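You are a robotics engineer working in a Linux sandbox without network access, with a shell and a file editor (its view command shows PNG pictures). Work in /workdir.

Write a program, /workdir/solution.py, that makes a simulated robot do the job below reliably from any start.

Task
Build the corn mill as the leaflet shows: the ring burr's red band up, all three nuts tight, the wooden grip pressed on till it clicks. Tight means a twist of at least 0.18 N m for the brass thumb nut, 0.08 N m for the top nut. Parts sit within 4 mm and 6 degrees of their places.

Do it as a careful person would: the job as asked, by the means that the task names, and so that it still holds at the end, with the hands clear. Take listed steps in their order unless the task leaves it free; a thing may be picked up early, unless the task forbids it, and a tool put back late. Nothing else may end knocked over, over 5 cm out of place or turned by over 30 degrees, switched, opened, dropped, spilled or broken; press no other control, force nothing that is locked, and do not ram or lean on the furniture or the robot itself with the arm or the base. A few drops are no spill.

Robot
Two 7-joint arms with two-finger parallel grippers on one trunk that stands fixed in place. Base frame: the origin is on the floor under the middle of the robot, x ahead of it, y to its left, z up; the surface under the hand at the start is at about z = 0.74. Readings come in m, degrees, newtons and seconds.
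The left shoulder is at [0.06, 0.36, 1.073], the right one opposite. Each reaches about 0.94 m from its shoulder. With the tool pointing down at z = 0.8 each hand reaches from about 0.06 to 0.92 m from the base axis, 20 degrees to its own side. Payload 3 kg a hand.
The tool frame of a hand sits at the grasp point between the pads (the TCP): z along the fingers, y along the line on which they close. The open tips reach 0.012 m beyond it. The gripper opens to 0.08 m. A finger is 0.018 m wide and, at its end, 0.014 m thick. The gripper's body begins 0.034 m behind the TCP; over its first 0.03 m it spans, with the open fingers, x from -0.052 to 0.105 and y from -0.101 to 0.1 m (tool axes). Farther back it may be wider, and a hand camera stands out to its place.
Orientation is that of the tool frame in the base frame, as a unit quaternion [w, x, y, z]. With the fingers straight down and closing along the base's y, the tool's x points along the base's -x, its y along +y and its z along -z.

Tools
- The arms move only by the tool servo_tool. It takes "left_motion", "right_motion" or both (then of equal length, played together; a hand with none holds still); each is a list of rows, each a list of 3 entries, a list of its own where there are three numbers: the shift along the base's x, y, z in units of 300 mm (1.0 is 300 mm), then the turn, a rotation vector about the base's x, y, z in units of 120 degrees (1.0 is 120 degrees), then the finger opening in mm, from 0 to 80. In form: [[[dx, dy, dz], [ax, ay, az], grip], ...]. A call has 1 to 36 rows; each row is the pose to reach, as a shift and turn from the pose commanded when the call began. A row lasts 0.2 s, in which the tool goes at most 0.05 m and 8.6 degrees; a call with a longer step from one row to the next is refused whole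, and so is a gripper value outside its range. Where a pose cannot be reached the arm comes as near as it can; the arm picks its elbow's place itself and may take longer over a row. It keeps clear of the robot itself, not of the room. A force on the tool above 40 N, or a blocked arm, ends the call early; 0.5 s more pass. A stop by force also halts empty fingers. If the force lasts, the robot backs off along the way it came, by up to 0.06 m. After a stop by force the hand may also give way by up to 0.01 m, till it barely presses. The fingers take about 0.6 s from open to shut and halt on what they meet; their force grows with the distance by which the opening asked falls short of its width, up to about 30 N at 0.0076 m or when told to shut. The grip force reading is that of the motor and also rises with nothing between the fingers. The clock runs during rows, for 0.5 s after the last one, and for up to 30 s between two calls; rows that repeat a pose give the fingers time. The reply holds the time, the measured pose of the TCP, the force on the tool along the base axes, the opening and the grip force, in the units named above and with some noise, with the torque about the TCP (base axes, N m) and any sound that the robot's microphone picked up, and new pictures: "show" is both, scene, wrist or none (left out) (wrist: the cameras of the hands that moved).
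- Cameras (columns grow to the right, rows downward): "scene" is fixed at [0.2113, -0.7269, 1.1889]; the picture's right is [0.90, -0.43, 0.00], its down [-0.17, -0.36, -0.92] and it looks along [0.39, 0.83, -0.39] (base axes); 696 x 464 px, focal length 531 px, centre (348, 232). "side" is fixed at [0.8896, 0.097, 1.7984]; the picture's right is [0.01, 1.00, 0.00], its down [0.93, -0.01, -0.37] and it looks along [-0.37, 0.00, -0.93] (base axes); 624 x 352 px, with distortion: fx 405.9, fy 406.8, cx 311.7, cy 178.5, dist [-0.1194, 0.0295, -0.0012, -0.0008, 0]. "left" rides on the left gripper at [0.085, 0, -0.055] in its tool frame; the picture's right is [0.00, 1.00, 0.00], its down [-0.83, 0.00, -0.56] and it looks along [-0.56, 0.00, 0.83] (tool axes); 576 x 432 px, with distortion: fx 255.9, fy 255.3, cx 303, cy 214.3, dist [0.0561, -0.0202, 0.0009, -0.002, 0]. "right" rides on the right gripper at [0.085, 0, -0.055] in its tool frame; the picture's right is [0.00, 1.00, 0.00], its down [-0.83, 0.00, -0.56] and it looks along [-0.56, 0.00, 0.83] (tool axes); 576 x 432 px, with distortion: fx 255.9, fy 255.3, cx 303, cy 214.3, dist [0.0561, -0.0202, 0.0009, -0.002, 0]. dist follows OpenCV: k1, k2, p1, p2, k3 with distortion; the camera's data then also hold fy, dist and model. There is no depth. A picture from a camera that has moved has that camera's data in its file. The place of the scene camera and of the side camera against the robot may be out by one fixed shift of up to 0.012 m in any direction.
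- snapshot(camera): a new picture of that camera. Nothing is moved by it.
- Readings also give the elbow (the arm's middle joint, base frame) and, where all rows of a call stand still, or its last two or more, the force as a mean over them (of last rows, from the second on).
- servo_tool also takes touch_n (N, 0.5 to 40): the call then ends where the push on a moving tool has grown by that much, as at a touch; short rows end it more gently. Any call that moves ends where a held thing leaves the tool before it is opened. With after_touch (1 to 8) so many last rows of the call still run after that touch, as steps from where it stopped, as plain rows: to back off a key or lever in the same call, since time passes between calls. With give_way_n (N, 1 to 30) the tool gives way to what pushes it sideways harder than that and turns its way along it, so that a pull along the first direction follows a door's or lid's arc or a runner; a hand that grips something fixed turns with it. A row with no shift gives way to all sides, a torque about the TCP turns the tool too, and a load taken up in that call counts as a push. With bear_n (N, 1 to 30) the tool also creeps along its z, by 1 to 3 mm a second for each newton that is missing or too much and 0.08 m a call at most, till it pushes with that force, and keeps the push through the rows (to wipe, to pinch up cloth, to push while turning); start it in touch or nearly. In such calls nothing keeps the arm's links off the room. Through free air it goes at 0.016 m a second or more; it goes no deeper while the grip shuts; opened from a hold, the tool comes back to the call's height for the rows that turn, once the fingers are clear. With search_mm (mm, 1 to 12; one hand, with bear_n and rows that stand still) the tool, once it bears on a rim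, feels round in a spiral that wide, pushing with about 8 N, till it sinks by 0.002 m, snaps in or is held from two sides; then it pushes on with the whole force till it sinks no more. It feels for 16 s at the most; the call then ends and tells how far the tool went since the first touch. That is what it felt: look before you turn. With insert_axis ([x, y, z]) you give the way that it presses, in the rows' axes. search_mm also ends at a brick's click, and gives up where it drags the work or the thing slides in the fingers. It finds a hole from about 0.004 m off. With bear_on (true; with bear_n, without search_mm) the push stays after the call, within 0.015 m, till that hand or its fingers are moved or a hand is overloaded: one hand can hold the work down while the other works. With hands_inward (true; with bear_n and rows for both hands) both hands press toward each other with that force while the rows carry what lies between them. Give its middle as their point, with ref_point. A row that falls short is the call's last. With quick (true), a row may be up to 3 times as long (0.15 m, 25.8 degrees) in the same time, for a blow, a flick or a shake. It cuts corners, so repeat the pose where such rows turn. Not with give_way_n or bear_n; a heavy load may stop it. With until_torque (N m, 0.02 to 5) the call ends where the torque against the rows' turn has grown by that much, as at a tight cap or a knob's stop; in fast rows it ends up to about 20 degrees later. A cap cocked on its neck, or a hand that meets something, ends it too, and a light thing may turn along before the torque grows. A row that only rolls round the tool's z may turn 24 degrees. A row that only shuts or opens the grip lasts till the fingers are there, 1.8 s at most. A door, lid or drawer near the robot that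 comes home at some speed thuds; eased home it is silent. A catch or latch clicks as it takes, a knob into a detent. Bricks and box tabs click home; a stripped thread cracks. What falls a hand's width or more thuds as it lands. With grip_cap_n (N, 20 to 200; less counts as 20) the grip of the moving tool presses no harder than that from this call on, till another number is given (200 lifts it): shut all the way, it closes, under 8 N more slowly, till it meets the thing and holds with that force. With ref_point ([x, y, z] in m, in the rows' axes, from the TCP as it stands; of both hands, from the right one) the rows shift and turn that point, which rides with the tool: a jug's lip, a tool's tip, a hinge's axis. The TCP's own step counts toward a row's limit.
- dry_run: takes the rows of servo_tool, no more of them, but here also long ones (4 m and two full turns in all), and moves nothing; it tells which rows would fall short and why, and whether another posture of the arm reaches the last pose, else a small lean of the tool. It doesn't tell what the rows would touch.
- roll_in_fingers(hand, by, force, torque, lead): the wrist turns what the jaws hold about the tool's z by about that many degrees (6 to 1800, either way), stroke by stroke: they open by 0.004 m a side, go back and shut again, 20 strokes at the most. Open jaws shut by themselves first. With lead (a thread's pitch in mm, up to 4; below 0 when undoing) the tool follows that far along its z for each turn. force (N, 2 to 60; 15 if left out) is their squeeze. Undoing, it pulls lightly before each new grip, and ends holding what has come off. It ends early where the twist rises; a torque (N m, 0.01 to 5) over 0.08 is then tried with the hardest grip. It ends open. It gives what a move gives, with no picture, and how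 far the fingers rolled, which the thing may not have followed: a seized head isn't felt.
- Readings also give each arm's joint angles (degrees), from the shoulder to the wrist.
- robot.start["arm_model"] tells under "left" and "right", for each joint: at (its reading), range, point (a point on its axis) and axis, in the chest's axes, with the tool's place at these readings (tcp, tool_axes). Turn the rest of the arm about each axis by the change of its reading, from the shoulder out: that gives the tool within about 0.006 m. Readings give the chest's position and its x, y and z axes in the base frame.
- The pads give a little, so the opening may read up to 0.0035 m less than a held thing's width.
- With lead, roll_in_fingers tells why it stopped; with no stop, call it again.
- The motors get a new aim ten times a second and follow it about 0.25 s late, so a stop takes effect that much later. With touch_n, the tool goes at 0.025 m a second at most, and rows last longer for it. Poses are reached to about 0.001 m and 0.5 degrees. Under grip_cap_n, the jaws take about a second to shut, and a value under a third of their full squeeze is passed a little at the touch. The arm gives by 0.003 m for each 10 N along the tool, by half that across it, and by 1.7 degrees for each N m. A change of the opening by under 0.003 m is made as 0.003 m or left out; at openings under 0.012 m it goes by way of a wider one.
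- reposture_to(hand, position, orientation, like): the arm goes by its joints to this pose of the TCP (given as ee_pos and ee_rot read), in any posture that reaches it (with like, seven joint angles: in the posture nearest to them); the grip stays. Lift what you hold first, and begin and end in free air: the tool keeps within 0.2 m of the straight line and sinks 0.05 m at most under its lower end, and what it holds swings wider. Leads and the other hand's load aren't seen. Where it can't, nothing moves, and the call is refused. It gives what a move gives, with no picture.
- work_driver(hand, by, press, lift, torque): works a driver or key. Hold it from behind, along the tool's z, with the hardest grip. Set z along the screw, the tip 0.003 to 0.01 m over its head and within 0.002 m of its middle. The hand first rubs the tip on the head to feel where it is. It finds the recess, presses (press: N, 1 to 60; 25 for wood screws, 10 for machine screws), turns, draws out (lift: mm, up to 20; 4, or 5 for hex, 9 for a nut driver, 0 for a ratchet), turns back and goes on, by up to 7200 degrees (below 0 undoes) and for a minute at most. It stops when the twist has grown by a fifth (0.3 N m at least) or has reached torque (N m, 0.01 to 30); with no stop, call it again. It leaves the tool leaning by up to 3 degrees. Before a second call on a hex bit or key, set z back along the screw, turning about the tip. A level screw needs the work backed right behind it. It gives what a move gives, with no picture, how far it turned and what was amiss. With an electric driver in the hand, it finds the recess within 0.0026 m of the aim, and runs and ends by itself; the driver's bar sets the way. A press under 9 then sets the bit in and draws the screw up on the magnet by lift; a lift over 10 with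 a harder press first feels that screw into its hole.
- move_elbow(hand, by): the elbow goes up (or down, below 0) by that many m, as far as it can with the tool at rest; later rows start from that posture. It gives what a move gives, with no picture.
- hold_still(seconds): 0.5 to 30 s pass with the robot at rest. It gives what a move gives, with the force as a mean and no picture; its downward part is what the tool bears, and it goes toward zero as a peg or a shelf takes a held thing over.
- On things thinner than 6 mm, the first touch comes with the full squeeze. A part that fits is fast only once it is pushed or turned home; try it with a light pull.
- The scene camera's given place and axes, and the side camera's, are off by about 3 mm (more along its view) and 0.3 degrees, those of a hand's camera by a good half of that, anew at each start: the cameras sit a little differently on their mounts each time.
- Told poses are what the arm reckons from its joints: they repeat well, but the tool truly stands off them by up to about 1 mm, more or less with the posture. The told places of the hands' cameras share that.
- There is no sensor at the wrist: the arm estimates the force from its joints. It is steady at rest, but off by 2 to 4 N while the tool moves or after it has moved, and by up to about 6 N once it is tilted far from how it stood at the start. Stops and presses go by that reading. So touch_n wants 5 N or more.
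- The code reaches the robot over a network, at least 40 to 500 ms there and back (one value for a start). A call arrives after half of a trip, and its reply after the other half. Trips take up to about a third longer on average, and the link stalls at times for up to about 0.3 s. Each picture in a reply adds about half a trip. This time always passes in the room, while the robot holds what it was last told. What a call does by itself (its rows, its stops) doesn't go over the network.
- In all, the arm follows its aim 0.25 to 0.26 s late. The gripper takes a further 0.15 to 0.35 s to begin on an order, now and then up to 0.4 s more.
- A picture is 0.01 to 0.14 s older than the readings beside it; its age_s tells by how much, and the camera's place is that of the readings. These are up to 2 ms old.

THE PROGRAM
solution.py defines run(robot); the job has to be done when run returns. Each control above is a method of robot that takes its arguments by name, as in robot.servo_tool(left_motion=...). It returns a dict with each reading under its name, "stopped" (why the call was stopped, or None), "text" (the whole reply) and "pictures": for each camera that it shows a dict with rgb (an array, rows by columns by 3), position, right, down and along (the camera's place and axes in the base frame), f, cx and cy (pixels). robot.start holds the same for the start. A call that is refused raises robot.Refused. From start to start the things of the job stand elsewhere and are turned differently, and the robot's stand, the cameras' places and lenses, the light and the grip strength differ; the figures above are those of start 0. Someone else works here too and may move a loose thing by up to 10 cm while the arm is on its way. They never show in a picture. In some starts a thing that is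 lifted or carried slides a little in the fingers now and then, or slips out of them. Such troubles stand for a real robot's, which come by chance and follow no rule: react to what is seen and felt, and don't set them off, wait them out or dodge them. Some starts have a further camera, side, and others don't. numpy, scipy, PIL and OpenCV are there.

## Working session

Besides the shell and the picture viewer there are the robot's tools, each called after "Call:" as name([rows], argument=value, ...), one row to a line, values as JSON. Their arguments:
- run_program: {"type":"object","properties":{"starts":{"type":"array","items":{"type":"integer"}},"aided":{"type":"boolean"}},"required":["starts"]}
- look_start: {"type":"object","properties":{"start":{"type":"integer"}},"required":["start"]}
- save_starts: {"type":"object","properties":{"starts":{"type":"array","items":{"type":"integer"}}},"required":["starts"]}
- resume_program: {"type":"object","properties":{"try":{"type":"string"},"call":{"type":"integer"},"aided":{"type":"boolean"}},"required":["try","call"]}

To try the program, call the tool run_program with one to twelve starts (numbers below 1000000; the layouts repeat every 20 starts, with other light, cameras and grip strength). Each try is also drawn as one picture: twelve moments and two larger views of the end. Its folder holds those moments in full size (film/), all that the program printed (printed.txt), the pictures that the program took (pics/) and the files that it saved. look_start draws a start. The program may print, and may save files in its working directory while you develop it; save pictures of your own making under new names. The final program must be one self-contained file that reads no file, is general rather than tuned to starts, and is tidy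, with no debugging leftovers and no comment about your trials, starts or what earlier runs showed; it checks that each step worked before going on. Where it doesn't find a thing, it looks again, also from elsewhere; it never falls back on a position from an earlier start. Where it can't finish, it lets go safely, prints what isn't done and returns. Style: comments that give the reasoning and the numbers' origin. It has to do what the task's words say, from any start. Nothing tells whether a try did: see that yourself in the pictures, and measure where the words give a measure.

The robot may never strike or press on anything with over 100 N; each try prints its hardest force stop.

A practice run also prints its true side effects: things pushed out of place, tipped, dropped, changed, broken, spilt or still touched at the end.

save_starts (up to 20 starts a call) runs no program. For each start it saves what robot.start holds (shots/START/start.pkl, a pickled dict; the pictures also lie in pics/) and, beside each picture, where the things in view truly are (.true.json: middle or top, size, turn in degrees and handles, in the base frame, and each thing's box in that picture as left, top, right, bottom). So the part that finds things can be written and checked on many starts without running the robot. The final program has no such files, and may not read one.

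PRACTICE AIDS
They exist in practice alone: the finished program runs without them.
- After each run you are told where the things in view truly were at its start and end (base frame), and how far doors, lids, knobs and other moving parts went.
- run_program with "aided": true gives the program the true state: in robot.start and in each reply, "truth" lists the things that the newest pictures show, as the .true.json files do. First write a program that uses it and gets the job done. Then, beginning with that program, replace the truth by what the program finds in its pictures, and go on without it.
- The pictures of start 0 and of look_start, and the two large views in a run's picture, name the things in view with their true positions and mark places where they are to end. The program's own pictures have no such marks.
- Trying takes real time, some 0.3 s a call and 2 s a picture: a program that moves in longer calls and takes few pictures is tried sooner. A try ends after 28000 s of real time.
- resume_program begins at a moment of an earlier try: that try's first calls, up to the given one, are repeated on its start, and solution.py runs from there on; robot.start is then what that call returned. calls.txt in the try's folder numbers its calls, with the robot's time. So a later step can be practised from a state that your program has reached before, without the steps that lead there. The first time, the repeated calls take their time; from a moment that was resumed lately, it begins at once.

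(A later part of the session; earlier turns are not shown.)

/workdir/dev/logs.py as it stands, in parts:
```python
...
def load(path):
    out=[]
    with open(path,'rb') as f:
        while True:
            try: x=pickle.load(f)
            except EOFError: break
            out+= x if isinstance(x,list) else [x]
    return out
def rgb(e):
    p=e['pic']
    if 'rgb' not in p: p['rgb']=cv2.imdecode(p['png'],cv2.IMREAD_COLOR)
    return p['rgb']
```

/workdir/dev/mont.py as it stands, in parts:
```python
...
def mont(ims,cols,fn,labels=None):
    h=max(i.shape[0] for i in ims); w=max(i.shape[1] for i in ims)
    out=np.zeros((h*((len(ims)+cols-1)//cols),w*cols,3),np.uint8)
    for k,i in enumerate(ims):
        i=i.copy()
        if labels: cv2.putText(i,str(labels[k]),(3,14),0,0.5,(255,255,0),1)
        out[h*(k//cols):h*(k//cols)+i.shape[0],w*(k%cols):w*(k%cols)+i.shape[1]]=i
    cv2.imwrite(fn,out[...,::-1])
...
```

```bash
cd /workdir && cat proto/job1.py proto/exp_top.py
```

```text
# ---------------------------------------------------------------- prototype (aided)
import pickle, time, os
np.set_printoptions(suppress=True, precision=4, linewidth=200)
NOTE = open('notes.txt', 'w')
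def note(*a): print(*a, file=NOTE, flush=True)
STD = ('t:', 'chest', 'left_', 'right_', 'left joints', 'right joints')
CALLS = [0]
_call = Arm.call
def call(self, control, **a):
    t0 = time.time()
    try:
        r = _call(self, control, **a)
    except Exception as e:
        note('REFUSED', control, e); raise
    CALLS[0] += 1
    note('#%d' % CALLS[0], control[:5], self.side, {k: v for k, v in a.items() if 'motion' not in k and k not in ('hand', 'position', 'orientation', 'like')} or '', 't', r['t'], '(%.1f)' % (time.time() - t0), 'p', self.reading('ee_pos'), 'F', self.reading('contact_force'), 'T', self.reading('torque'), 'w %.1f' % self.opening, self.reading('gripper_force'),
         'q', self.reading('joint angles').round().astype(int), [l for l in r['text'].split('\n') if not l.startswith(STD)] or '')
    return r
Arm.call = call
SHAPES = {'mill body': BODY, 'meal drawer': DRAWER, 'spindle': SPINDLE, 'cone burr': CONE, 'ring burr': RING, 'copper hopper': HOPPER, 'bridge': BRIDGE,
          'brass thumb nut': THUMB_NUT, 'spacer': SPACER, 'crank': CRANK, 'top nut': TOP_NUT, 'wooden grip': GRIP, 'peg block': PEG_BLOCK, 'mill leaflet': LEAFLET}
OFFSET = {'mill body': shift(0, 22.5), 'meal drawer': shift(0, -33), 'crank': shift(-38), 'mill leaflet': shift(0, -96.5) @ LEAFLET_SLOPE}
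def true_pose(t):
    return moved(turn('z', t['yaw']), [*t['centre'][:2], t['foot_top_z'][0]]) @ OFFSET.get(t['name'], np.eye(4))
LOG = []; WIDTH = [0]

@dataclass
class Hold:
    tool: np.ndarray
    width: float
    short: float = 0.0
    cost: float = 0.0

def hold(z, width, x=0, y=0, yaw=0, tilt=0, short=0, cost=0):
    return Hold(shift(x, y, z) @ hand_down(yaw, tilt), width, short, cost)

_route = Planner.route
def route(self, arm, goal):
    t0 = time.time(); r = _route(self, arm, goal)
    if r is None:
        for q in (arm.joints, goal):
            tool = arm.kinematics.chain(q)[0][0]
            note('NOROUTE', np.degrees(q).round(), tool[:3, 3], self.link_room(arm, q), self.other_arm_room(arm, q), self.travel_room(arm, q))
    else: note('route %d hops %.1fs' % (len(r), time.time() - t0))
    return r
Planner.route = route
class Job:
    def __init__(self, robot):
        self.robot = robot
        self.readings = dict(robot.start)
        if 'arm_model' not in robot.start:
            robot.start['arm_model'] = pickle.load(open('/workdir/shots/0/start.pkl', 'rb'))['arm_model']
        self.arms = [Arm(robot, s, self.readings) for s in ('left', 'right')]
        self.things = []
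        self.planner = Planner(self.arms, self.things)
        self.truth = robot.start.get('truth', [])
        if robot.start['t'] > 1:
            for c in ('scene', 'side'): self.truth = self.truth + robot.snapshot(camera=c)['truth']
        for t in self.truth:
            if t['name'] in SHAPES and not any(x.name == t['name'] and gap(x.pose, true_pose(t)) < 0.005 for x in self.things):
                self.things.append(Thing(t['name'], SHAPES[t['name']], true_pose(t), t['foot_top_z'][0] > 0.75))
        for a in self.arms: a.grip = min(80, a.opening)
        self.body = self.named('mill body')
        if not any(t.name == 'mill leaflet' for t in self.things):
            self.things.append(Thing('mill leaflet', LEAFLET, on_table(0.80, -0.02, -93) @ LEAFLET_SLOPE))
        self.things.append(Thing('wall', WALL, on_table(self.named('mill leaflet').pose[0, 3] + 0.22, 0)))
    def named(self, n): return next(t for t in self.things if t.name == n and not t.fitted) if any(t.name == n and not t.fitted for t in self.things) else next(t for t in self.things if t.name == n)
    def look(self, arm, tag, *parts, cam=None):
        r = self.robot.snapshot(camera=cam or arm.side); CALLS[0] += 1
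        self.truth = r['truth']
        pic = dict(r['pictures'][cam or arm.side] or {})
        if pic: pic['png'] = cv2.imencode('.png', pic.pop('rgb'))[1]
        LOG.append(0)
        with open('log.pkl', 'ab') as f: pickle.dump(dict(tag=tag, pic=pic, pose=arm.pose, w=arm.opening, hand=cam or arm.side, truth=r['truth'], held=arm.held and arm.held.name, in_hand=arm.in_hand, parts=[p.name for p in parts], guess=[(t.name, t.pose) for t in self.things]), f)
        for t in self.truth:
            if t['name'] in SHAPES and t['name'] not in [x.name for x in self.things]:
                self.things.append(Thing(t['name'], SHAPES[t['name']], true_pose(t)))
        out = []
        for p in parts:
            near = arm.pose @ arm.in_hand if p is arm.held else p.pose
            ts = sorted([t for t in self.truth if t['name'] == p.name], key=lambda t: gap(true_pose(t), near))
            if not ts: note('   NOT SEEN', p.name); out.append(None); continue
            t = ts[0]; rel = inverse(self.body.pose) @ true_pose(t)
            note('   LOOK', len(LOG) - 1, tag, p.name, t['centre'], 'in body', (rel[:3, 3] / MM).round(1), 'yaw %.0f' % yaw_of(rel), 'tilt', t['tilt'], t['foot_top_z'], {k: v for k, v in t.items() if k not in ('name', 'centre', 'size', 'yaw', 'tilt', 'foot_top_z', 'box')} or '')
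            out.append(true_pose(t))
        return out
    def pick_ways(self, part, h, turns):
        return [[raised(g, 60), raised(g, 30), g] for g in (part.pose @ turn('z', a) @ h.tool for a in turns)]
    def place_ways(self, way, h, turns):
        way = way[:-1] + [raised(way[-1], h.short)]
        return [[p @ turn('z', a) @ h.tool for p in way] for a in turns]
    def plan(self, part, holds, way, turns):
        t0 = time.time(); best = None
        for h in holds:
            if best and best[0] < h.cost + 0.8: break
            pw = self.place_ways(way, h, turns)
            places = self.planner.options(self.arms, pw, h.width + 8, [part])
            if not places: continue
            kw = self.pick_ways(part, h, turns)
            picks = self.planner.options([a for a in self.arms if any(o[1] is a for o in places)], kw, min(80, h.width + 14), [part])
            for arm in self.arms:
                a = next((o for o in picks if o[1] is arm), None); b = next((o for o in places if o[1] is arm), None)
                if a and b and (best is None or a[0] + b[0] + h.cost < best[0]):
                    best = (a[0] + b[0] + h.cost, arm, h, turns[a[2]], a[3], turns[b[2]], b[3])
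        note('PLAN', part.name, '%.1fs' % (time.time() - t0), best and (round(best[0], 1), best[1].side, holds.index(best[2]) if False else [x is best[2] for x in holds].index(True), best[3], np.degrees(best[4]).round(), best[5], np.degrees(best[6]).round()))
        if not best: raise Trouble('no plan for ' + part.name)
        return best
    def fetch(self, part, holds, way, turns):
        """picks the part, brings it to the first pose of the way; returns the arm, the hold and the way turned"""
        note('=====', part.name, 'call', CALLS[0])
        for attempt in range(3):
            cost, arm, h, a, qa, b, qb = self.plan(part, holds, way, turns)
            self.planner.make_way(arm)
            arm.set_grip(h.width + 14)
            self.planner.travel(arm, qa)
            seen, = self.look(arm, 'hover', part)
            shifted = seen is not None and gap(seen, part.pose) > 0.01
            if shifted: note('MOVED at hover', part.name, gap(seen, part.pose))
            if seen is not None: part.pose = seen
            if not shifted: break
        g = part.pose @ turn('z', a) @ h.tool
        arm.move(raised(g, 28), 25); 
        seen, = self.look(arm, 'near', part)
        if seen is not None and gap(seen, part.pose) > 0.004:
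            note('MOVED at near', part.name, gap(seen, part.pose)); part.pose = seen; arm.move(raised(g, 70)); return self.fetch(part, holds, way, turns)
        arm.move(g, 5, touch_n=8); arm.move(g)
        WIDTH[0] = h.width; arm.set_grip(0)
        arm.held, arm.in_hand = part, inverse(g) @ part.pose @ turn('z', a)
        arm.move(raised(g, 50), 15)
        self.check(arm, 'lifted', h)
        way = [p @ turn('z', b) for p in way]
        try: self.planner.travel(arm, qb)
        except Trouble:
            self.check(arm, 'stopped', h); raise
        self.put(arm, way[0])
        self.check(arm, 'over', h)
        return arm, h, way
    def check(self, arm, tag, h):
        part = arm.held
        seen, = self.look(arm, tag, part)
        if abs(arm.opening - h.width) > 3:
            note('LOST', part.name, arm.opening); arm.held = None
            arm.stay(8)
            for c in ('scene', 'side'):
                try: self.look(arm, 'lost', part, cam=c)
                except Exception as e: note(e)
            raise Trouble('lost ' + part.name)
        if seen is not None:
            exp = arm.pose @ arm.in_hand
            t = [t for t in self.truth if t['name'] == part.name and gap(true_pose(t), seen) < 1e-6][0]
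            mid = part.shape.middle * [1, 1, 1]
            d = np.array(t['centre']) - apply(exp, mid)
            if np.linalg.norm(d) > 0.0028 or t['tilt'] > 3:
                note('SLIDE', part.name, 'tool', (arm.pose[:3, :3].T @ d / MM).round(1), 'tilt', t['tilt'])
                arm.in_hand = inverse(arm.pose) @ moved(exp, d)
    def put(self, arm, pose, step=20, **kw):
        return arm.move(pose @ inverse(arm.in_hand), step, **kw)
    def short(self, arm, pose):
        return ((arm.pose @ arm.in_hand)[2, 3] - pose[2, 3]) / MM
    def lower(self, arm, pose, step=3, search=4):
        st = self.put(arm, pose, step, touch_n=6)
        note('   short by %.1f' % self.short(arm, pose))
        if st and self.short(arm, pose) > 3.8 and search:
            self.look(arm, 'stuck', arm.held)
            arm.stay(3, bear_n=9, search_mm=search, insert_axis=[0, 0, -1])
            note('   after search short by %.1f' % self.short(arm, pose))
            here = arm.pose @ arm.in_hand
            pose = moved(here, UP * (pose[2, 3] - here[2, 3]))
            if self.short(arm, pose) > 1: self.put(arm, pose, step, touch_n=6)
            note('   short by %.1f' % self.short(arm, pose))
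    def release(self, arm, h, seat, up=60):
        part = arm.held
        self.look(arm, 'placed', part)
        arm.set_grip(h.width + 8)
        arm.held = None; part.pose = seat; part.fitted = True
        arm.move(raised(arm.pose, up), 15)
        self.look(arm, 'after', part, self.body, self.named('spindle'))
    def at(self, x=0, y=0, z=0): return self.body.pose @ shift(x, y, z)

    def drawer(self):
        part = self.named('meal drawer')
        holds = [hold(22, 55, y=y, yaw=yaw, tilt=t, cost=abs(y - 25) / 20 + abs(abs(t) - 15) / 20) for y in (25, 40) for yaw, t in ((90, -15), (-90, 15), (-90, 25), (90, -10))]
        holds.sort(key=lambda h: h.cost)
        way = [self.at(0, -185, 70), self.at(0, -162, 15.5), self.at(0, -115, 15.5)]
        arm, h, way = self.fetch(part, holds, way, [0])
        self.put(arm, raised(way[1], 5)); self.look(arm, 'front', part)
        self.put(arm, way[1], 3, touch_n=6); self.look(arm, 'front', part)
        self.put(arm, way[2], 3, touch_n=6)
        self.look(arm, 'in', part)
        self.put(arm, raised(way[2], -2), 1, touch_n=6)
        self.look(arm, 'in', part)
        arm.set_grip(66); arm.held = None; part.pose = raised(way[2], -1.5)
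        tool = arm.pose
        arm.move(raised(tool, 34), 15)
        self.look(arm, 'released', part)
        push = lambda y, z: moved(tool, self.at(0, y, z)[:3, 3] - tool[:3, 3])
        arm.grip = 30
        arm.move(push(-115 - 12 - 20, 70), 20); arm.stay(2)
        arm.move(push(-115 - 12 - 20, 38), 10, touch_n=8)
        arm.move(push(-58 - 12 - 20, 38), 5, touch_n=8)
        self.look(arm, 'pushing', part)
        arm.move(push(-58 - 12 - 8, 38), 1.5, touch_n=6)
        self.look(arm, 'pushed', part)
        arm.move(push(-58 - 12 - 25, 38), 10)
        arm.move(push(-58 - 12 - 35, 110), 20)
        part.pose = self.at(0, -58, 14); part.fitted = True
        self.look(arm, 'after', part, self.body)
    def stack(self, name, holds, z_entry, z_seat, turns, x=0, keep=False):
        part = self.named(name)
        way = [self.at(x, 0, z_entry + 25), self.at(x, 0, z_entry + 6), self.at(x, 0, z_seat)]
        arm, h, way = self.fetch(part, holds, way, turns)
        aim = np.zeros(3)
        if x == 0 and name != 'spindle':
            pass
        self.put(arm, moved(way[1], aim)); self.put(arm, moved(way[1], aim))
        self.look(arm, 'entry', part)
        if z_entry - z_seat > 25:
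            self.lower(arm, moved(raised(way[1], -20), aim))
            self.put(arm, raised(way[2], h.short + 14), 8, touch_n=6) if z_entry - z_seat > 50 else 0
            self.look(arm, 'entered', part)
        self.lower(arm, raised(way[2], h.short or -1.5))
        if keep: return arm, h, way
        self.release(arm, h, way[2], up=max(50, 215 - (arm.pose[2, 3] - TABLE) / MM))
    def nut(self, name, height, x, z_entry, z_seat, torque):
        part = self.named(name)
        arm, h, way = self.stack(name, [hold(height + 2, 25)], z_entry, z_entry - 3, ROUND, x, keep=True) if False else (None, None, None)
        way = [self.at(x, 0, z_entry + 25), self.at(x, 0, z_entry + 6), self.at(x, 0, z_seat)]
        arm, h, way = self.fetch(part, [hold(height + 2, 25)], way, ROUND)
        self.put(arm, way[1]); self.put(arm, way[1]); self.look(arm, 'entry', part)
        self.put(arm, way[2], 1.5, touch_n=5); note('   short by %.1f' % self.short(arm, way[2]))
        self.look(arm, 'touch', part)
        for k in range(7 if name == 'top nut' else 0):
            r = arm.call('roll_in_fingers', hand=arm.side, by=450, lead=1.0, torque=torque)
            self.look(arm, 'rolled', part, self.named('spindle'), self.named('crank'))
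            if 'twist' in r['text'] or 'torque' in r['text'].split('chest axes')[-1]: break
        arm.grip = arm.opening
        self.release(arm, h, way[2])

    def survey(self):
        for x, y, z, yaw, tilt in ((0.45, 0.28, 1.12, 0, 40), (0.58, 0.17, 1.14, 0, 25), (0.6, 0.17, 1.14, 0, -5)):
            for arm, sign in zip(self.arms, (1, -1)):
                if tilt < 0 and sign > 0: continue
                cam = moved(hand_down(yaw, tilt), [x, y * sign, z + 0.06])
                pose = cam @ shift(-85, 0, 55)
                if tilt < 0: pose = moved(hand_down(0, -5), [0.6, -0.12, 1.12])
                other = self.arms[sign > 0]
                if tilt != 40: self.planner.park(other)
                self.planner.travel(arm, arm.kinematics.postures([pose])[0][0])
                self.look(arm, 'survey')
    def grip(self):
        part = self.named('wooden grip'); crank = self.named('crank')
        seen, = self.look(next(a for a in self.arms if abs(a.pose[1, 3]) < 0.5), 'crank', crank)
        if seen is None: seen = crank.pose
        seat = moved(turn('z', yaw_of(seen)), self.at(0, 0, 180)[:3, 3]) @ shift(CRANK_ARM)
        way = [raised(seat, 40), raised(seat, 18), seat]
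        crank.pose = moved(turn('z', yaw_of(seen)), self.at(0, 0, 170)[:3, 3])
        arm, h, way = self.fetch(part, [hold(28, 28)], way, ROUND)
        self.put(arm, way[1]); self.put(arm, way[1]); self.look(arm, 'entry', part, crank)
        self.lower(arm, way[2], 1.5, search=0)
        self.look(arm, 'touch', part, crank)
        for k in range(6):
            arm.move(raised(arm.pose, -1.5), 0.5)
            self.look(arm, 'press', part, crank)
            if arm.reading('contact_force')[2] > 25 or 'click' in self.readings['text']: break
        self.release(arm, h, way[2])
ROUND = list(range(0, 360, 15)); HEX = list(range(0, 360, 60))
def run(robot):
    j = Job(robot)
    steps = [j.drawer,
      lambda: j.stack('spindle', [hold(115, 8, yaw=y) for y in (0, 30)], 65, 50, HEX),
      lambda: j.stack('cone burr', [hold(27, 22, tilt=t, short=s, cost=s / 4) for s in (0, 4, 8, 14) for t in (45, 42, 48)], 193, 68, ROUND),
      lambda: j.stack('ring burr', [hold(28, 54, tilt=t, short=s, cost=s / 4) for s in (8, 11, 14) for t in (45, 42)], 193, 67, ROUND),
      lambda: j.stack('copper hopper', [hold(54, 3.5, y=y, tilt=40) for y in (47.2, -47.2)], 193, 87, ROUND),
      lambda: j.stack('bridge', [hold(14, 22, short=s, cost=s / 4) for s in (10, 12)], 193, 138, [0, 180]),
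      lambda: j.nut('brass thumb nut', 15, -64, 161, 150, 0.25),
      lambda: j.stack('spacer', [hold(17, 19)], 193, 150, ROUND),
      lambda: j.stack('crank', [hold(13.5, 15.5, x=32, yaw=y) for y in (0, 180)], 193, 170, [0]),
      lambda: j.nut('top nut', 20, 0, 193, 180, 0.12),
      j.grip]
    j.survey()
    for s in steps[FIRST:LAST]:
        try: s()
        except Trouble as e:
            print('TROUBLE', e); note('TROUBLE', e)
            if 'no plan' not in str(e) and 'lost' not in str(e): break
            if 'spindle' in str(e) or 'bridge' in str(e) or 'crank' in str(e) or 'spacer' in str(e): break
FIRST, LAST = 0, 6

def run(robot):
    j = Job(robot)
    part = j.named('top nut'); sp = j.named('spindle'); cr = j.named('crank')
    way = [j.at(0, 0, 193 + 25), j.at(0, 0, 193 + 6), j.at(0, 0, 180)]
    arm, h, way = j.fetch(part, [hold(19, 25)], way, ROUND)
    j.put(arm, way[1]); j.put(arm, way[1]); j.look(arm, 'entry', part)
    j.put(arm, way[2], 1.5, touch_n=5); note('   short by %.1f' % j.short(arm, way[2]))
    j.look(arm, 'touch', part, sp, cr)
    centre = arm.pose[:3, 3].copy(); arm.held = None; part.fitted = True; part.pose = way[2]
    def rows(r, **kw):
        return arm.call('servo_tool', **{arm.side + '_motion': [[list(np.array(d) / 300), [0, 0, -a / 120], g] for d, a, g in r]}, **kw)
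    def state(tag):
        r = robot.snapshot(camera=arm.side)
        t = {x['name']: x for x in r['truth']}
        n, s, c = t['top nut'], t['spindle'], t['crank']
        note('STATE', tag, 'tool %.0f' % yaw_of(arm.pose), 'nut', n['yaw'], 'z', n['foot_top_z'][0], 'sp', s['yaw'], s['foot_top_z'][0], 'rel %.0f' % wrap(n['yaw'] - s['yaw']), 'crank', c['yaw'], c['tilt'], 'F', arm.reading('contact_force'), 'tcp', arm.pose[:3, 3].round(4), t['mill body']['centre'])
        return c['yaw']
    def back(deg):
        n = max(1, math.ceil(deg / 24))
        rows([((0, 0, 0), 0, 36)] * 2 + [((0, 0, 0), -deg * (k + 1) / n, 36) for k in range(n)]); arm.grip = 36
    def stroke(deg, down, side=0, step=24, tag='', lead=1):
        n = math.ceil(deg / step); s = -j.body.pose[:3, 1] * side; d = s - UP * down
        rows([((0, 0, 0), 0, 0)] * 2 + [(d / 2, 0, 0), (d, 0, 0)] + [(d - lead * UP * deg / 360 * (k + 1) / n, deg * (k + 1) / n, 0) for k in range(n)])
        state('%s deg %d down %.1f side %.1f' % (tag, deg, down, side))
        rows([(-d / 2, 0, 0), (-d, 0, 0)])
        back(deg)
    state('touch')
    back(150 + np.degrees(arm.joints[6]))
    for k in range(2): arm.move(moved(hand_down(yaw_of(arm.pose) + 180), centre + UP * 0.0005))
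    for k in range(9): stroke(240, 3.5, tag='run')
    for down, side in ((5, 0), (7, 0), (7, 3), (7, 4.5), (8.5, 4.5), (8.5, 6)):
        stroke(60, down, side, 8, lead=0)
    for k in range(4):
        left = (state('steer') - yaw_of(j.body.pose)) % 360
        if min(left, 360 - left) < 4: break
        stroke(min(left, 240), 0, lead=0)
    arm.move(raised(arm.pose, 60))
    j.look(arm, 'after', part, cr)
    part = j.named('wooden grip'); crank = cr
    seen, = j.look(arm, 'crank', crank)
    seat = moved(turn('z', yaw_of(seen)), j.at(0, 0, 177)[:3, 3]) @ shift(CRANK_ARM)
    way = [raised(seat, 40), raised(seat, 18), seat]
    crank.pose = moved(turn('z', yaw_of(seen)), j.at(0, 0, 170)[:3, 3])
    arm, h, way = j.fetch(part, [hold(30, 27)], way, ROUND)
    j.put(arm, way[1]); j.put(arm, way[1]); j.look(arm, 'entry', part, crank)
    j.lower(arm, raised(way[2], -3), 1.5, search=0)
    j.look(arm, 'touch', part, crank)
    for k in range(8):
        arm.servo([(-UP * 0.0005 * i, np.zeros(3)) for i in (1, 2, 3)])
        j.look(arm, 'press', part, crank)
        if arm.reading('contact_force')[2] > 28 or 'click' in j.readings['text']: break
    for k in range(4):
        if arm.reading('contact_force')[2] < 3: break
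        arm.servo([(UP * max(0.0015, 0.0003 * arm.reading('contact_force')[2]), np.zeros(3))])
    arm.servo([(UP * 0.003 * i, np.zeros(3)) for i in (1, 2)]); j.look(arm, 'pull', part, crank)
    arm.servo([(-UP * 0.003 * i, np.zeros(3)) for i in (1, 2)])
    j.release(arm, h, way[2]); j.look(arm, 'end', crank, j.named('top nut')); j.look(arm, 'end', cam='scene')
```

```bash
cd /workdir && cat dev/cam.py dev/mont.py dev/logs.py dev/mock.py dev/short.py; ls runs; ls runs/009_start101 runs/009_start101/pics | head -30; cat shots/0/pics/*scene*.true.json | head -c 1500; ls shots/0/pics
```

```text
import numpy as np, cv2
def K(p): return np.array([[p['f'],0,p['cx']],[0,p.get('fy',p['f']),p['cy']],[0,0,1.]])
def RR(p):
    R=np.array([p['right'],p['down'],p['along']],float); u,_,v=np.linalg.svd(R); return u@v
def proj(p,X):
    X=np.atleast_2d(X); c=(X-p['position'])@RR(p).T
    x,y=c[:,0]/c[:,2],c[:,1]/c[:,2]
    k1,k2,p1,p2,k3=p.get('dist',np.zeros(5)); r2=x*x+y*y; k=1+k1*r2+k2*r2**2+k3*r2**3
    return np.c_[p['f']*(x*k+2*p1*x*y+p2*(r2+2*x*x))+p['cx'],p.get('fy',p['f'])*(y*k+p1*(r2+2*y*y)+2*p2*x*y)+p['cy']]
def ray(p,uv):
    n=cv2.undistortPoints(np.array(uv,float).reshape(-1,1,2),K(p),np.array(p.get('dist',np.zeros(5)),float)).reshape(-1,2)
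    return np.c_[n,np.ones(len(n))]@RR(p)
def onz(p,uv,z):
    d=ray(p,uv); return p['position']+d*((z-p['position'][2])/d[:,2])[:,None]
def planeview(p,o,ex,ey,w,h,res):
    """o centre, ex image right, ey image up"""
    u,v=np.meshgrid((np.arange(int(w/res))+.5)*res-w/2,h/2-(np.arange(int(h/res))+.5)*res)
    X=np.array(o)+u[...,None]*np.array(ex)+v[...,None]*np.array(ey)
    m=proj(p,X.reshape(-1,3)).reshape(u.shape+(2,)).astype(np.float32)
    return cv2.remap(p['rgb'],m[...,0],m[...,1],cv2.INTER_CUBIC)
def grid(im,w,h,res,step=0.01,col=(0,255,255)):
    im=im.copy(); H,W=im.shape[:2]
    for k in range(-40,41):
        x=int(round((w/2+k*step)/res)); y=int(round((h/2-k*step)/res))
        if 0<=x<W: im[::4,x]=col; cv2.putText(im,'%d'%round(k*step*1000),(x+1,H-3),0,0.33,col,1)
        if 0<=y<H: im[y,::4]=col; cv2.putText(im,'%d'%round(k*step*1000),(1,y-2),0,0.33,col,1)
    return im
import pickle,sys,cv2,numpy as np
def mont(ims,cols,fn,labels=None):
    h=max(i.shape[0] for i in ims); w=max(i.shape[1] for i in ims)
    out=np.zeros((h*((len(ims)+cols-1)//cols),w*cols,3),np.uint8)
    for k,i in enumerate(ims):
        i=i.copy()
        if labels: cv2.putText(i,str(labels[k]),(3,14),0,0.5,(255,255,0),1)
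        out[h*(k//cols):h*(k//cols)+i.shape[0],w*(k%cols):w*(k%cols)+i.shape[1]]=i
    cv2.imwrite(fn,out[...,::-1])
def crop(rgb,cx,cy,r,z,rot=False,gain=1):
    M=np.array([[z,0,-z*(cx-r)+ (z-1)/2],[0,z,-z*(cy-r)+(z-1)/2]],float)
    o=cv2.warpAffine(rgb,M,(int(2*r*z),int(2*r*z)),flags=cv2.INTER_CUBIC)
    o=np.clip(o*float(gain),0,255).astype(np.uint8)
    return cv2.rotate(o,cv2.ROTATE_180) if rot else o
import pickle,cv2,numpy as np
def load(path):
    out=[]
    with open(path,'rb') as f:
        while True:
            try: x=pickle.load(f)
            except EOFError: break
            out+= x if isinstance(x,list) else [x]
    return out
def rgb(e):
    p=e['pic']
    if 'rgb' not in p: p['rgb']=cv2.imdecode(p['png'],cv2.IMREAD_COLOR)
    return p['rgb']
"""kinematic mock of the robot for checking plans"""
import pickle,sys,os,numpy as np,time
class Refused(Exception): pass
def make(G,start):
    L=pickle.load(open('/workdir/dev/layouts.pkl','rb'))[start]
    s=pickle.load(open('/workdir/shots/%d/start.pkl'%start,'rb'))
    R=G['Rotation']
    class Robot:
        def __init__(self):
            self.start=s; self.Refused=Refused; self.t=0; self.n=0
            s['truth']=[dict(name=n,centre=list(c),size=list(z),yaw=y,tilt=0,foot_top_z=[0.746 if n=='spindle' else 0.74,0]) for n,c,z,y in L]
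            self.K={h:G['Kinematics'](s['arm_model'][h],np.array(s['chest position'])) for h in('left','right')}
            self.q={h:np.radians(s[h+'_joint angles']) for h in self.K}; self.w={h:0.08 for h in self.K}
        def reply(self,text=''):
            r=dict(t=round(self.t,1),text=text,stopped=None,truth=[],pictures={'left':None,'right':None,'scene':None})
            for h in self.K:
                T=self.K[h].chain(self.q[h])[0][0]
                r.update({h+'_ee_pos':T[:3,3],h+'_ee_rot':np.roll(R.from_matrix(T[:3,:3]).as_quat(),1),h+'_joint angles':np.degrees(self.q[h]),h+'_gripper_width':self.w[h],h+'_gripper_force':0,h+'_contact_force':[0,0,0],h+'_torque':[0,0,0]})
            return r
        def snapshot(self,camera): self.t+=0.3; return self.reply()
        def roll_in_fingers(self,**k): return self.reply('twist')
        def reposture_to(self,hand,position,orientation,like): self.q[hand]=np.radians(like); self.t+=2.5; return self.reply()
        def servo_tool(self,**k):
            text=''
            for h in self.K:
                if h+'_motion' in k:
                    T0=self.K[h].chain(self.q[h])[0][0]
                    for d,a,g in k[h+'_motion']:
                        T=T0.copy(); T[:3,3]+=np.array(d)*.3; T[:3,:3]=R.from_rotvec(np.array(a)*120,degrees=True).as_matrix()@T0[:3,:3]
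                        q,ok=self.K[h].solve(T[None],self.q[h][None],6); self.q[h]=q[0]; self.t+=.2; self.w[h]=(g if g>0 else G["WIDTH"][0])/1000
                        if not ok[0]: text='OUT OF REACH'
            self.t+=.5
            return self.reply(text)
    return Robot()
if __name__=='__main__':
    src=open('/workdir/solution.py').read()
    for st in map(int,sys.argv[1:]):
        os.makedirs('/tmp/mock/%d'%st,exist_ok=True); os.chdir('/tmp/mock/%d'%st)
        import types; m=types.ModuleType('sol'); sys.modules['sol']=m; G=m.__dict__; exec(compile(src,'/workdir/solution.py','exec'),G)
        t=time.time(); r=make(G,st); G['run'](r); print(st,'sim',round(r.t),'cpu',round(time.time()-t))
import sys,re
for l in open(sys.argv[1]):
    l=l.rstrip().replace('np.float64','').replace('array','')
    l=re.sub(r'\[\s+','[',l); l=re.sub(r'\s+\]',']',l); l=re.sub(r'  +',' ',l)
    l=l.replace("stopped in row","STOP").replace("the force on the tool changed by as much as was asked; the commanded pose now lies on the row's line, as far along as the tool got","touch")
    if '-q' in sys.argv: l=re.sub(r' q \[.*?\]','',l); l=re.sub(r' T \[.*?\]','',l)
    print(l)
002_start16
003_start4
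004_start7
005_start15
006_start15
007_start0
007_start1
007_start10
007_start13
007_start2
007_start3
007_start5
007_start8
008_start0
008_start11
009_start101
009_start103
009_start111
009_start124
009_start135
009_start147
009_start157
009_start169
009_start178
009_start199
010_start0
011_start0
012_start0
013_start17
014_start0
runs/009_start101:
calls.txt
film
film.png
log.pkl
notes.txt
pics
printed.txt
solution.py

runs/009_start101/pics:
000_left.json
000_left.png
000_right.json
000_right.png
000_scene.json
000_scene.png
000_side.json
000_side.png
002_left.json
002_left.png
004_right.json
004_right.png
008_left.json
008_left.png
014_right.json
014_right.png
017_right.json
017_right.png
021_right.json
{"time_s": 0.0, "things": [{"name": "mill body", "centre": [0.555, 0.115, 0.82], "size": [0.176, 0.185, 0.161], "yaw": 174.0, "tilt": 0, "foot_top_z": [0.74, 0.901], "box": [262, 175, 378, 284]}, {"name": "meal drawer", "centre": [0.473, 0.332, 0.758], "size": [0.072, 0.13, 0.036], "yaw": -72.0, "tilt": 0, "foot_top_z": [0.74, 0.776], "box": [215, 201, 275, 234]}, {"name": "spindle", "centre": [0.64, 0.309, 0.818], "size": [0.016, 0.016, 0.143], "yaw": -86.0, "tilt": 0, "foot_top_z": [0.746, 0.889], "box": [316, 151, 323, 208]}, {"name": "cone burr", "centre": [0.687, 0.221, 0.754], "size": [0.037, 0.037, 0.029], "yaw": -90.0, "tilt": 0, "foot_top_z": [0.74, 0.769]}, {"name": "ring burr", "centre": [0.667, 0.418, 0.754], "size": [0.054, 0.054, 0.028], "yaw": -93.0, "tilt": 0, "foot_top_z": [0.74, 0.768], "box": [301, 185, 323, 203]}, {"name": "copper hopper", "centre": [0.506, 0.472, 0.765], "size": [0.098, 0.098, 0.051], "yaw": 157.0, "tilt": 0, "foot_top_z": [0.74, 0.791], "box": [220, 176, 262, 206]}, {"name": "bridge", "centre": [0.735, -0.196, 0.746], "size": [0.156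, 0.022, 0.012], "yaw": 172.0, "tilt": 0, "foot_top_z": [0.74, 0.752], "box": [453, 298, 549, 327]}, {"name": "spacer", "centre": [0.716, -0.02, 0.75], "size": [0.019, 0.019, 0.02], "yaw": 178.0, "tilt": 0, "foot_top_z": [0.74, 0.76], "box": [423, 258, 434, 272]}, {"name": "crank", "centre": [0.677, -0.281, 0.751], "size": [0.1, 0.024, 0.022], "yaw": -18.0, "tilt": 0, "foot_top_z": [0.74, 0.762], "box": [473, 000_left.json
000_left.png
000_left.true.json
000_right.json
000_right.png
000_right.true.json
000_scene.json
000_scene.png
000_scene.true.json
000_side.json
000_side.png
000_side.true.json
```

View /workdir/start0/pics/000_scene.png

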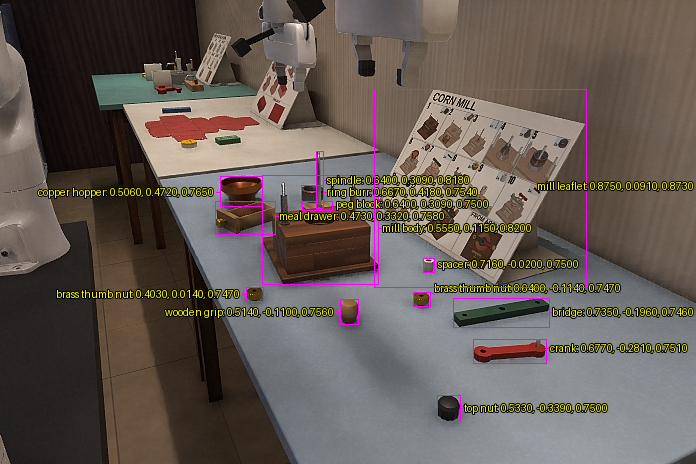

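```bash
cd /workdir && cat > /tmp/a.py <<'E'
import sys; sys.path.insert(0,'dev')
from logs import *; from mont import *
for s in (101,135):
    L=load('runs/009_start%d/log.pkl'%s)
    print(s,[(i,e['tag'],e['hand'][0],e.get('parts')) for i,e in enumerate(L)][:60])
    mont([rgb(e) for e in L[:5]]+[cv2.imread('runs/009_start%d/pics/000_scene.png'%s)[...,::-1][:432,60:636]],3,'v/s%d.png'%s)
E
python3 /tmp/a.py
```

```text
101 [(0, 'survey', 'l', []), (1, 'survey', 'r', []), (2, 'survey', 'l', []), (3, 'survey', 'r', []), (4, 'survey', 'r', []), (5, 'hover', 'r', ['meal drawer']), (6, 'near', 'r', ['meal drawer']), (7, 'lifted', 'r', ['meal drawer']), (8, 'over', 'r', ['meal drawer']), (9, 'front', 'r', ['meal drawer']), (10, 'front', 'r', ['meal drawer']), (11, 'in', 'r', ['meal drawer']), (12, 'in', 'r', ['meal drawer']), (13, 'released', 'r', ['meal drawer']), (14, 'pushing', 'r', ['meal drawer']), (15, 'pushed', 'r', ['meal drawer']), (16, 'after', 'r', ['meal drawer', 'mill body']), (17, 'hover', 'r', ['spindle']), (18, 'near', 'r', ['spindle']), (19, 'lifted', 'r', ['spindle']), (20, 'over', 'r', ['spindle']), (21, 'entry', 'r', ['spindle']), (22, 'placed', 'r', ['spindle']), (23, 'after', 'r', ['spindle', 'mill body', 'spindle']), (24, 'hover', 'l', ['cone burr']), (25, 'near', 'l', ['cone burr']), (26, 'lifted', 'l', ['cone burr']), (27, 'over', 'l', ['cone burr']), (28, 'entry', 'l', ['cone burr']), (29, 'entered', 'l', ['cone burr']), (30, 'placed', 'l', ['cone burr']), (31, 'after', 'l', ['cone burr', 'mill body', 'spindle']), (32, 'hover', 'l', ['ring burr']), (33, 'near', 'l', ['ring burr']), (34, 'lifted', 'l', ['ring burr']), (35, 'over', 'l', ['ring burr']), (36, 'entry', 'l', ['ring burr']), (37, 'entered', 'l', ['ring burr']), (38, 'stuck', 'l', ['ring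 burr']), (39, 'placed', 'l', ['ring burr']), (40, 'after', 'l', ['ring burr', 'mill body', 'spindle']), (41, 'hover', 'l', ['copper hopper']), (42, 'hover', 'l', ['copper hopper']), (43, 'near', 'l', ['copper hopper']), (44, 'lifted', 'l', ['copper hopper']), (45, 'over', 'l', ['copper hopper']), (46, 'entry', 'l', ['copper hopper']), (47, 'entered', 'l', ['copper hopper']), (48, 'placed', 'l', ['copper hopper']), (49, 'after', 'l', ['copper hopper', 'mill body', 'spindle']), (50, 'hover', 'r', ['bridge']), (51, 'near', 'r', ['bridge']), (52, 'lifted', 'r', ['bridge']), (53, 'over', 'r', ['bridge']), (54, 'entry', 'r', ['bridge']), (55, 'entered', 'r', ['bridge']), (56, 'placed', 'r', ['bridge']), (57, 'after', 'r', ['bridge', 'mill body', 'spindle']), (58, 'hover', 'l', ['brass thumb nut']), (59, 'near', 'l', ['brass thumb nut'])]
135 [(0, 'survey', 'l', []), (1, 'survey', 'r', []), (2, 'survey', 'l', []), (3, 'survey', 'r', []), (4, 'survey', 'r', []), (5, 'hover', 'r', ['meal drawer']), (6, 'near', 'r', ['meal drawer']), (7, 'lifted', 'r', ['meal drawer']), (8, 'over', 'r', ['meal drawer']), (9, 'front', 'r', ['meal drawer']), (10, 'front', 'r', ['meal drawer']), (11, 'in', 'r', ['meal drawer']), (12, 'in', 'r', ['meal drawer']), (13, 'released', 'r', ['meal drawer']), (14, 'pushing', 'r', ['meal drawer']), (15, 'pushed', 'r', ['meal drawer']), (16, 'after', 'r', ['meal drawer', 'mill body']), (17, 'hover', 'r', ['spindle']), (18, 'near', 'r', ['spindle']), (19, 'lifted', 'r', ['spindle']), (20, 'over', 'r', ['spindle']), (21, 'entry', 'r', ['spindle']), (22, 'placed', 'r', ['spindle']), (23, 'after', 'r', ['spindle', 'mill body', 'spindle']), (24, 'hover', 'l', ['cone burr']), (25, 'near', 'l', ['cone burr']), (26, 'lifted', 'l', ['cone burr']), (27, 'over', 'l', ['cone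 burr']), (28, 'entry', 'l', ['cone burr']), (29, 'entered', 'l', ['cone burr']), (30, 'placed', 'l', ['cone burr']), (31, 'after', 'l', ['cone burr', 'mill body', 'spindle']), (32, 'hover', 'l', ['ring burr']), (33, 'near', 'l', ['ring burr']), (34, 'lifted', 'l', ['ring burr']), (35, 'over', 'l', ['ring burr']), (36, 'entry', 'l', ['ring burr']), (37, 'entered', 'l', ['ring burr']), (38, 'placed', 'l', ['ring burr']), (39, 'after', 'l', ['ring burr', 'mill body', 'spindle']), (40, 'hover', 'l', ['copper hopper']), (41, 'near', 'l', ['copper hopper']), (42, 'lifted', 'l', ['copper hopper']), (43, 'over', 'l', ['copper hopper']), (44, 'entry', 'l', ['copper hopper']), (45, 'entered', 'l', ['copper hopper']), (46, 'placed', 'l', ['copper hopper']), (47, 'after', 'l', ['copper hopper', 'mill body', 'spindle']), (48, 'hover', 'r', ['bridge']), (49, 'near', 'r', ['bridge']), (50, 'lifted', 'r', ['bridge']), (51, 'over', 'r', ['bridge']), (52, 'entry', 'r', ['bridge']), (53, 'entered', 'r', ['bridge']), (54, 'placed', 'r', ['bridge']), (55, 'after', 'r', ['bridge', 'mill body', 'spindle']), (56, 'hover', 'l', ['brass thumb nut']), (57, 'near', 'l', ['brass thumb nut']), (58, 'lifted', 'l', ['brass thumb nut']), (59, 'over', 'l', ['brass thumb nut'])]
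```

View /workdir/v/s101.png

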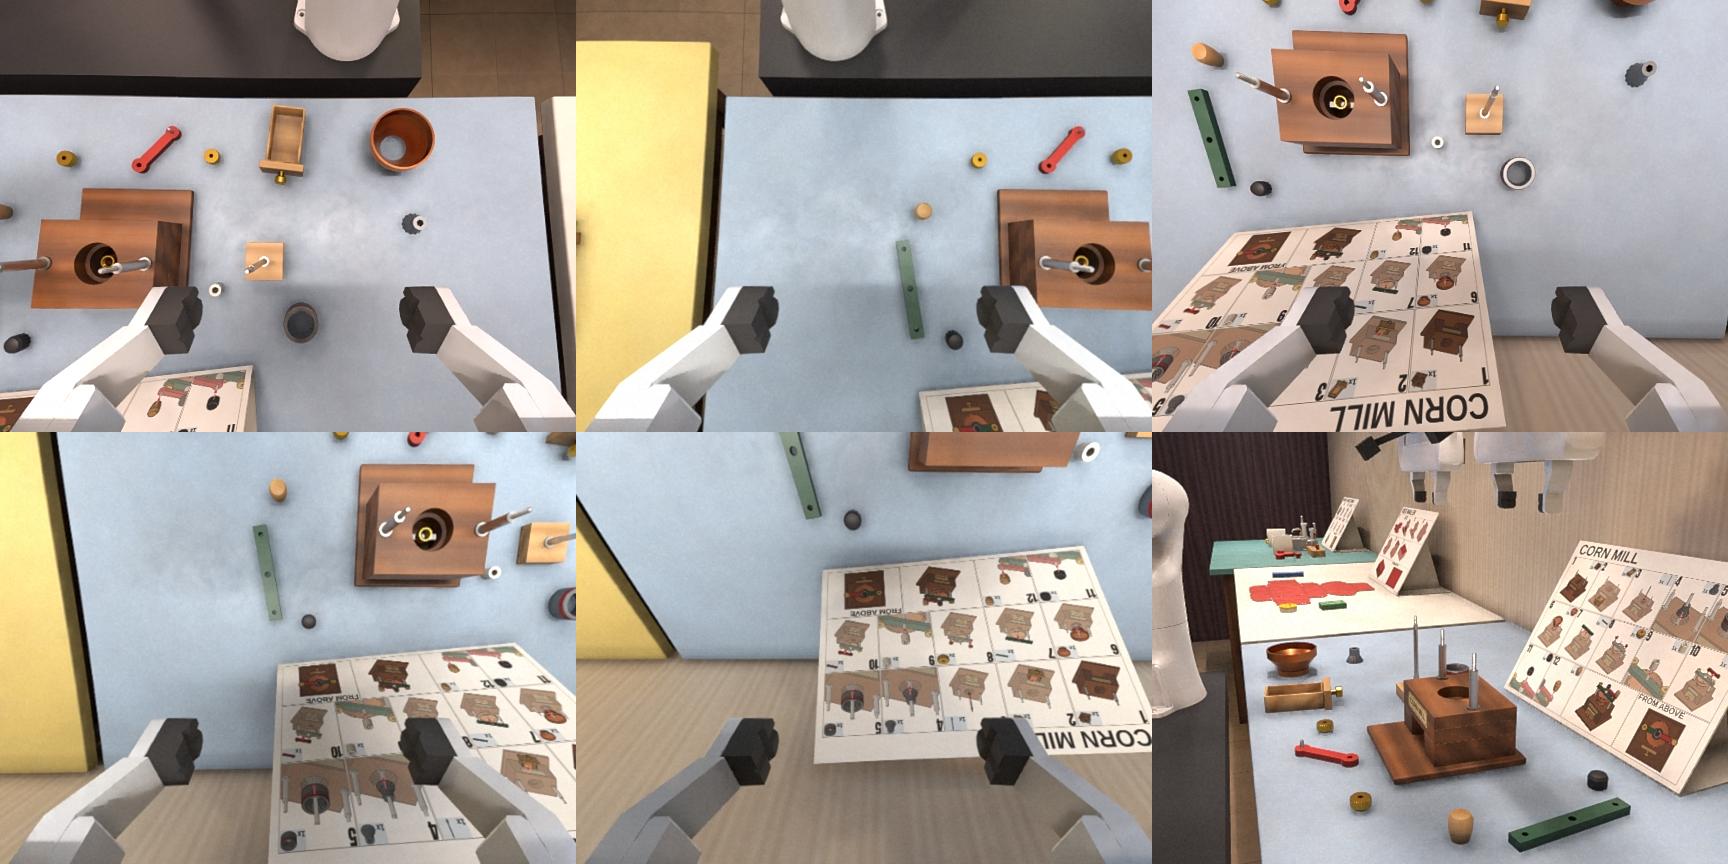

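```bash
cd /workdir && cat > /tmp/a.py <<'E'
import sys; sys.path.insert(0,'dev')
from logs import *; from mont import *
L=load('runs/009_start101/log.pkl')
idx=[5,8,17,19,20,23,24,27,32,35,42,45]
mont([rgb(L[i]) for i in idx],3,'v/c1.png',['%d %s %s'%(i,L[i]['tag'],L[i]['parts'][0]) for i in idx])
print([(i,e['tag'],e['hand'][0],e.get('parts')) for i,e in enumerate(L)][60:])
E
python3 /tmp/a.py
```

```text
[(60, 'lifted', 'l', ['brass thumb nut']), (61, 'over', 'l', ['brass thumb nut']), (62, 'entry', 'l', ['brass thumb nut']), (63, 'touch', 'l', ['brass thumb nut']), (64, 'placed', 'l', ['brass thumb nut']), (65, 'after', 'l', ['brass thumb nut', 'mill body', 'spindle']), (66, 'hover', 'l', ['spacer']), (67, 'near', 'l', ['spacer']), (68, 'lifted', 'l', ['spacer']), (69, 'over', 'l', ['spacer']), (70, 'entry', 'l', ['spacer']), (71, 'entered', 'l', ['spacer']), (72, 'placed', 'l', ['spacer']), (73, 'after', 'l', ['spacer', 'mill body', 'spindle']), (74, 'hover', 'l', ['crank']), (75, 'near', 'l', ['crank']), (76, 'lifted', 'l', ['crank']), (77, 'over', 'l', ['crank']), (78, 'entry', 'l', ['crank']), (79, 'placed', 'l', ['crank']), (80, 'after', 'l', ['crank', 'mill body', 'spindle']), (81, 'hover', 'l', ['top nut']), (82, 'near', 'l', ['top nut']), (83, 'lifted', 'l', ['top nut']), (84, 'over', 'l', ['top nut']), (85, 'entry', 'l', ['top nut']), (86, 'touch', 'l', ['top nut']), (87, 'rolled', 'l', ['top nut', 'spindle', 'crank']), (88, 'rolled', 'l', ['top nut', 'spindle', 'crank']), (89, 'rolled', 'l', ['top nut', 'spindle', 'crank']), (90, 'rolled', 'l', ['top nut', 'spindle', 'crank']), (91, 'rolled', 'l', ['top nut', 'spindle', 'crank']), (92, 'rolled', 'l', ['top nut', 'spindle', 'crank']), (93, 'rolled', 'l', ['top nut', 'spindle', 'crank']), (94, 'placed', 'l',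 ['top nut']), (95, 'after', 'l', ['top nut', 'mill body', 'spindle']), (96, 'crank', 'l', ['crank']), (97, 'hover', 'l', ['wooden grip']), (98, 'near', 'l', ['wooden grip']), (99, 'lifted', 'l', ['wooden grip']), (100, 'over', 'l', ['wooden grip']), (101, 'entry', 'l', ['wooden grip', 'crank']), (102, 'touch', 'l', ['wooden grip', 'crank']), (103, 'press', 'l', ['wooden grip', 'crank']), (104, 'press', 'l', ['wooden grip', 'crank']), (105, 'press', 'l', ['wooden grip', 'crank']), (106, 'press', 'l', ['wooden grip', 'crank']), (107, 'press', 'l', ['wooden grip', 'crank']), (108, 'press', 'l', ['wooden grip', 'crank']), (109, 'placed', 'l', ['wooden grip']), (110, 'after', 'l', ['wooden grip', 'mill body', 'spindle'])]
```

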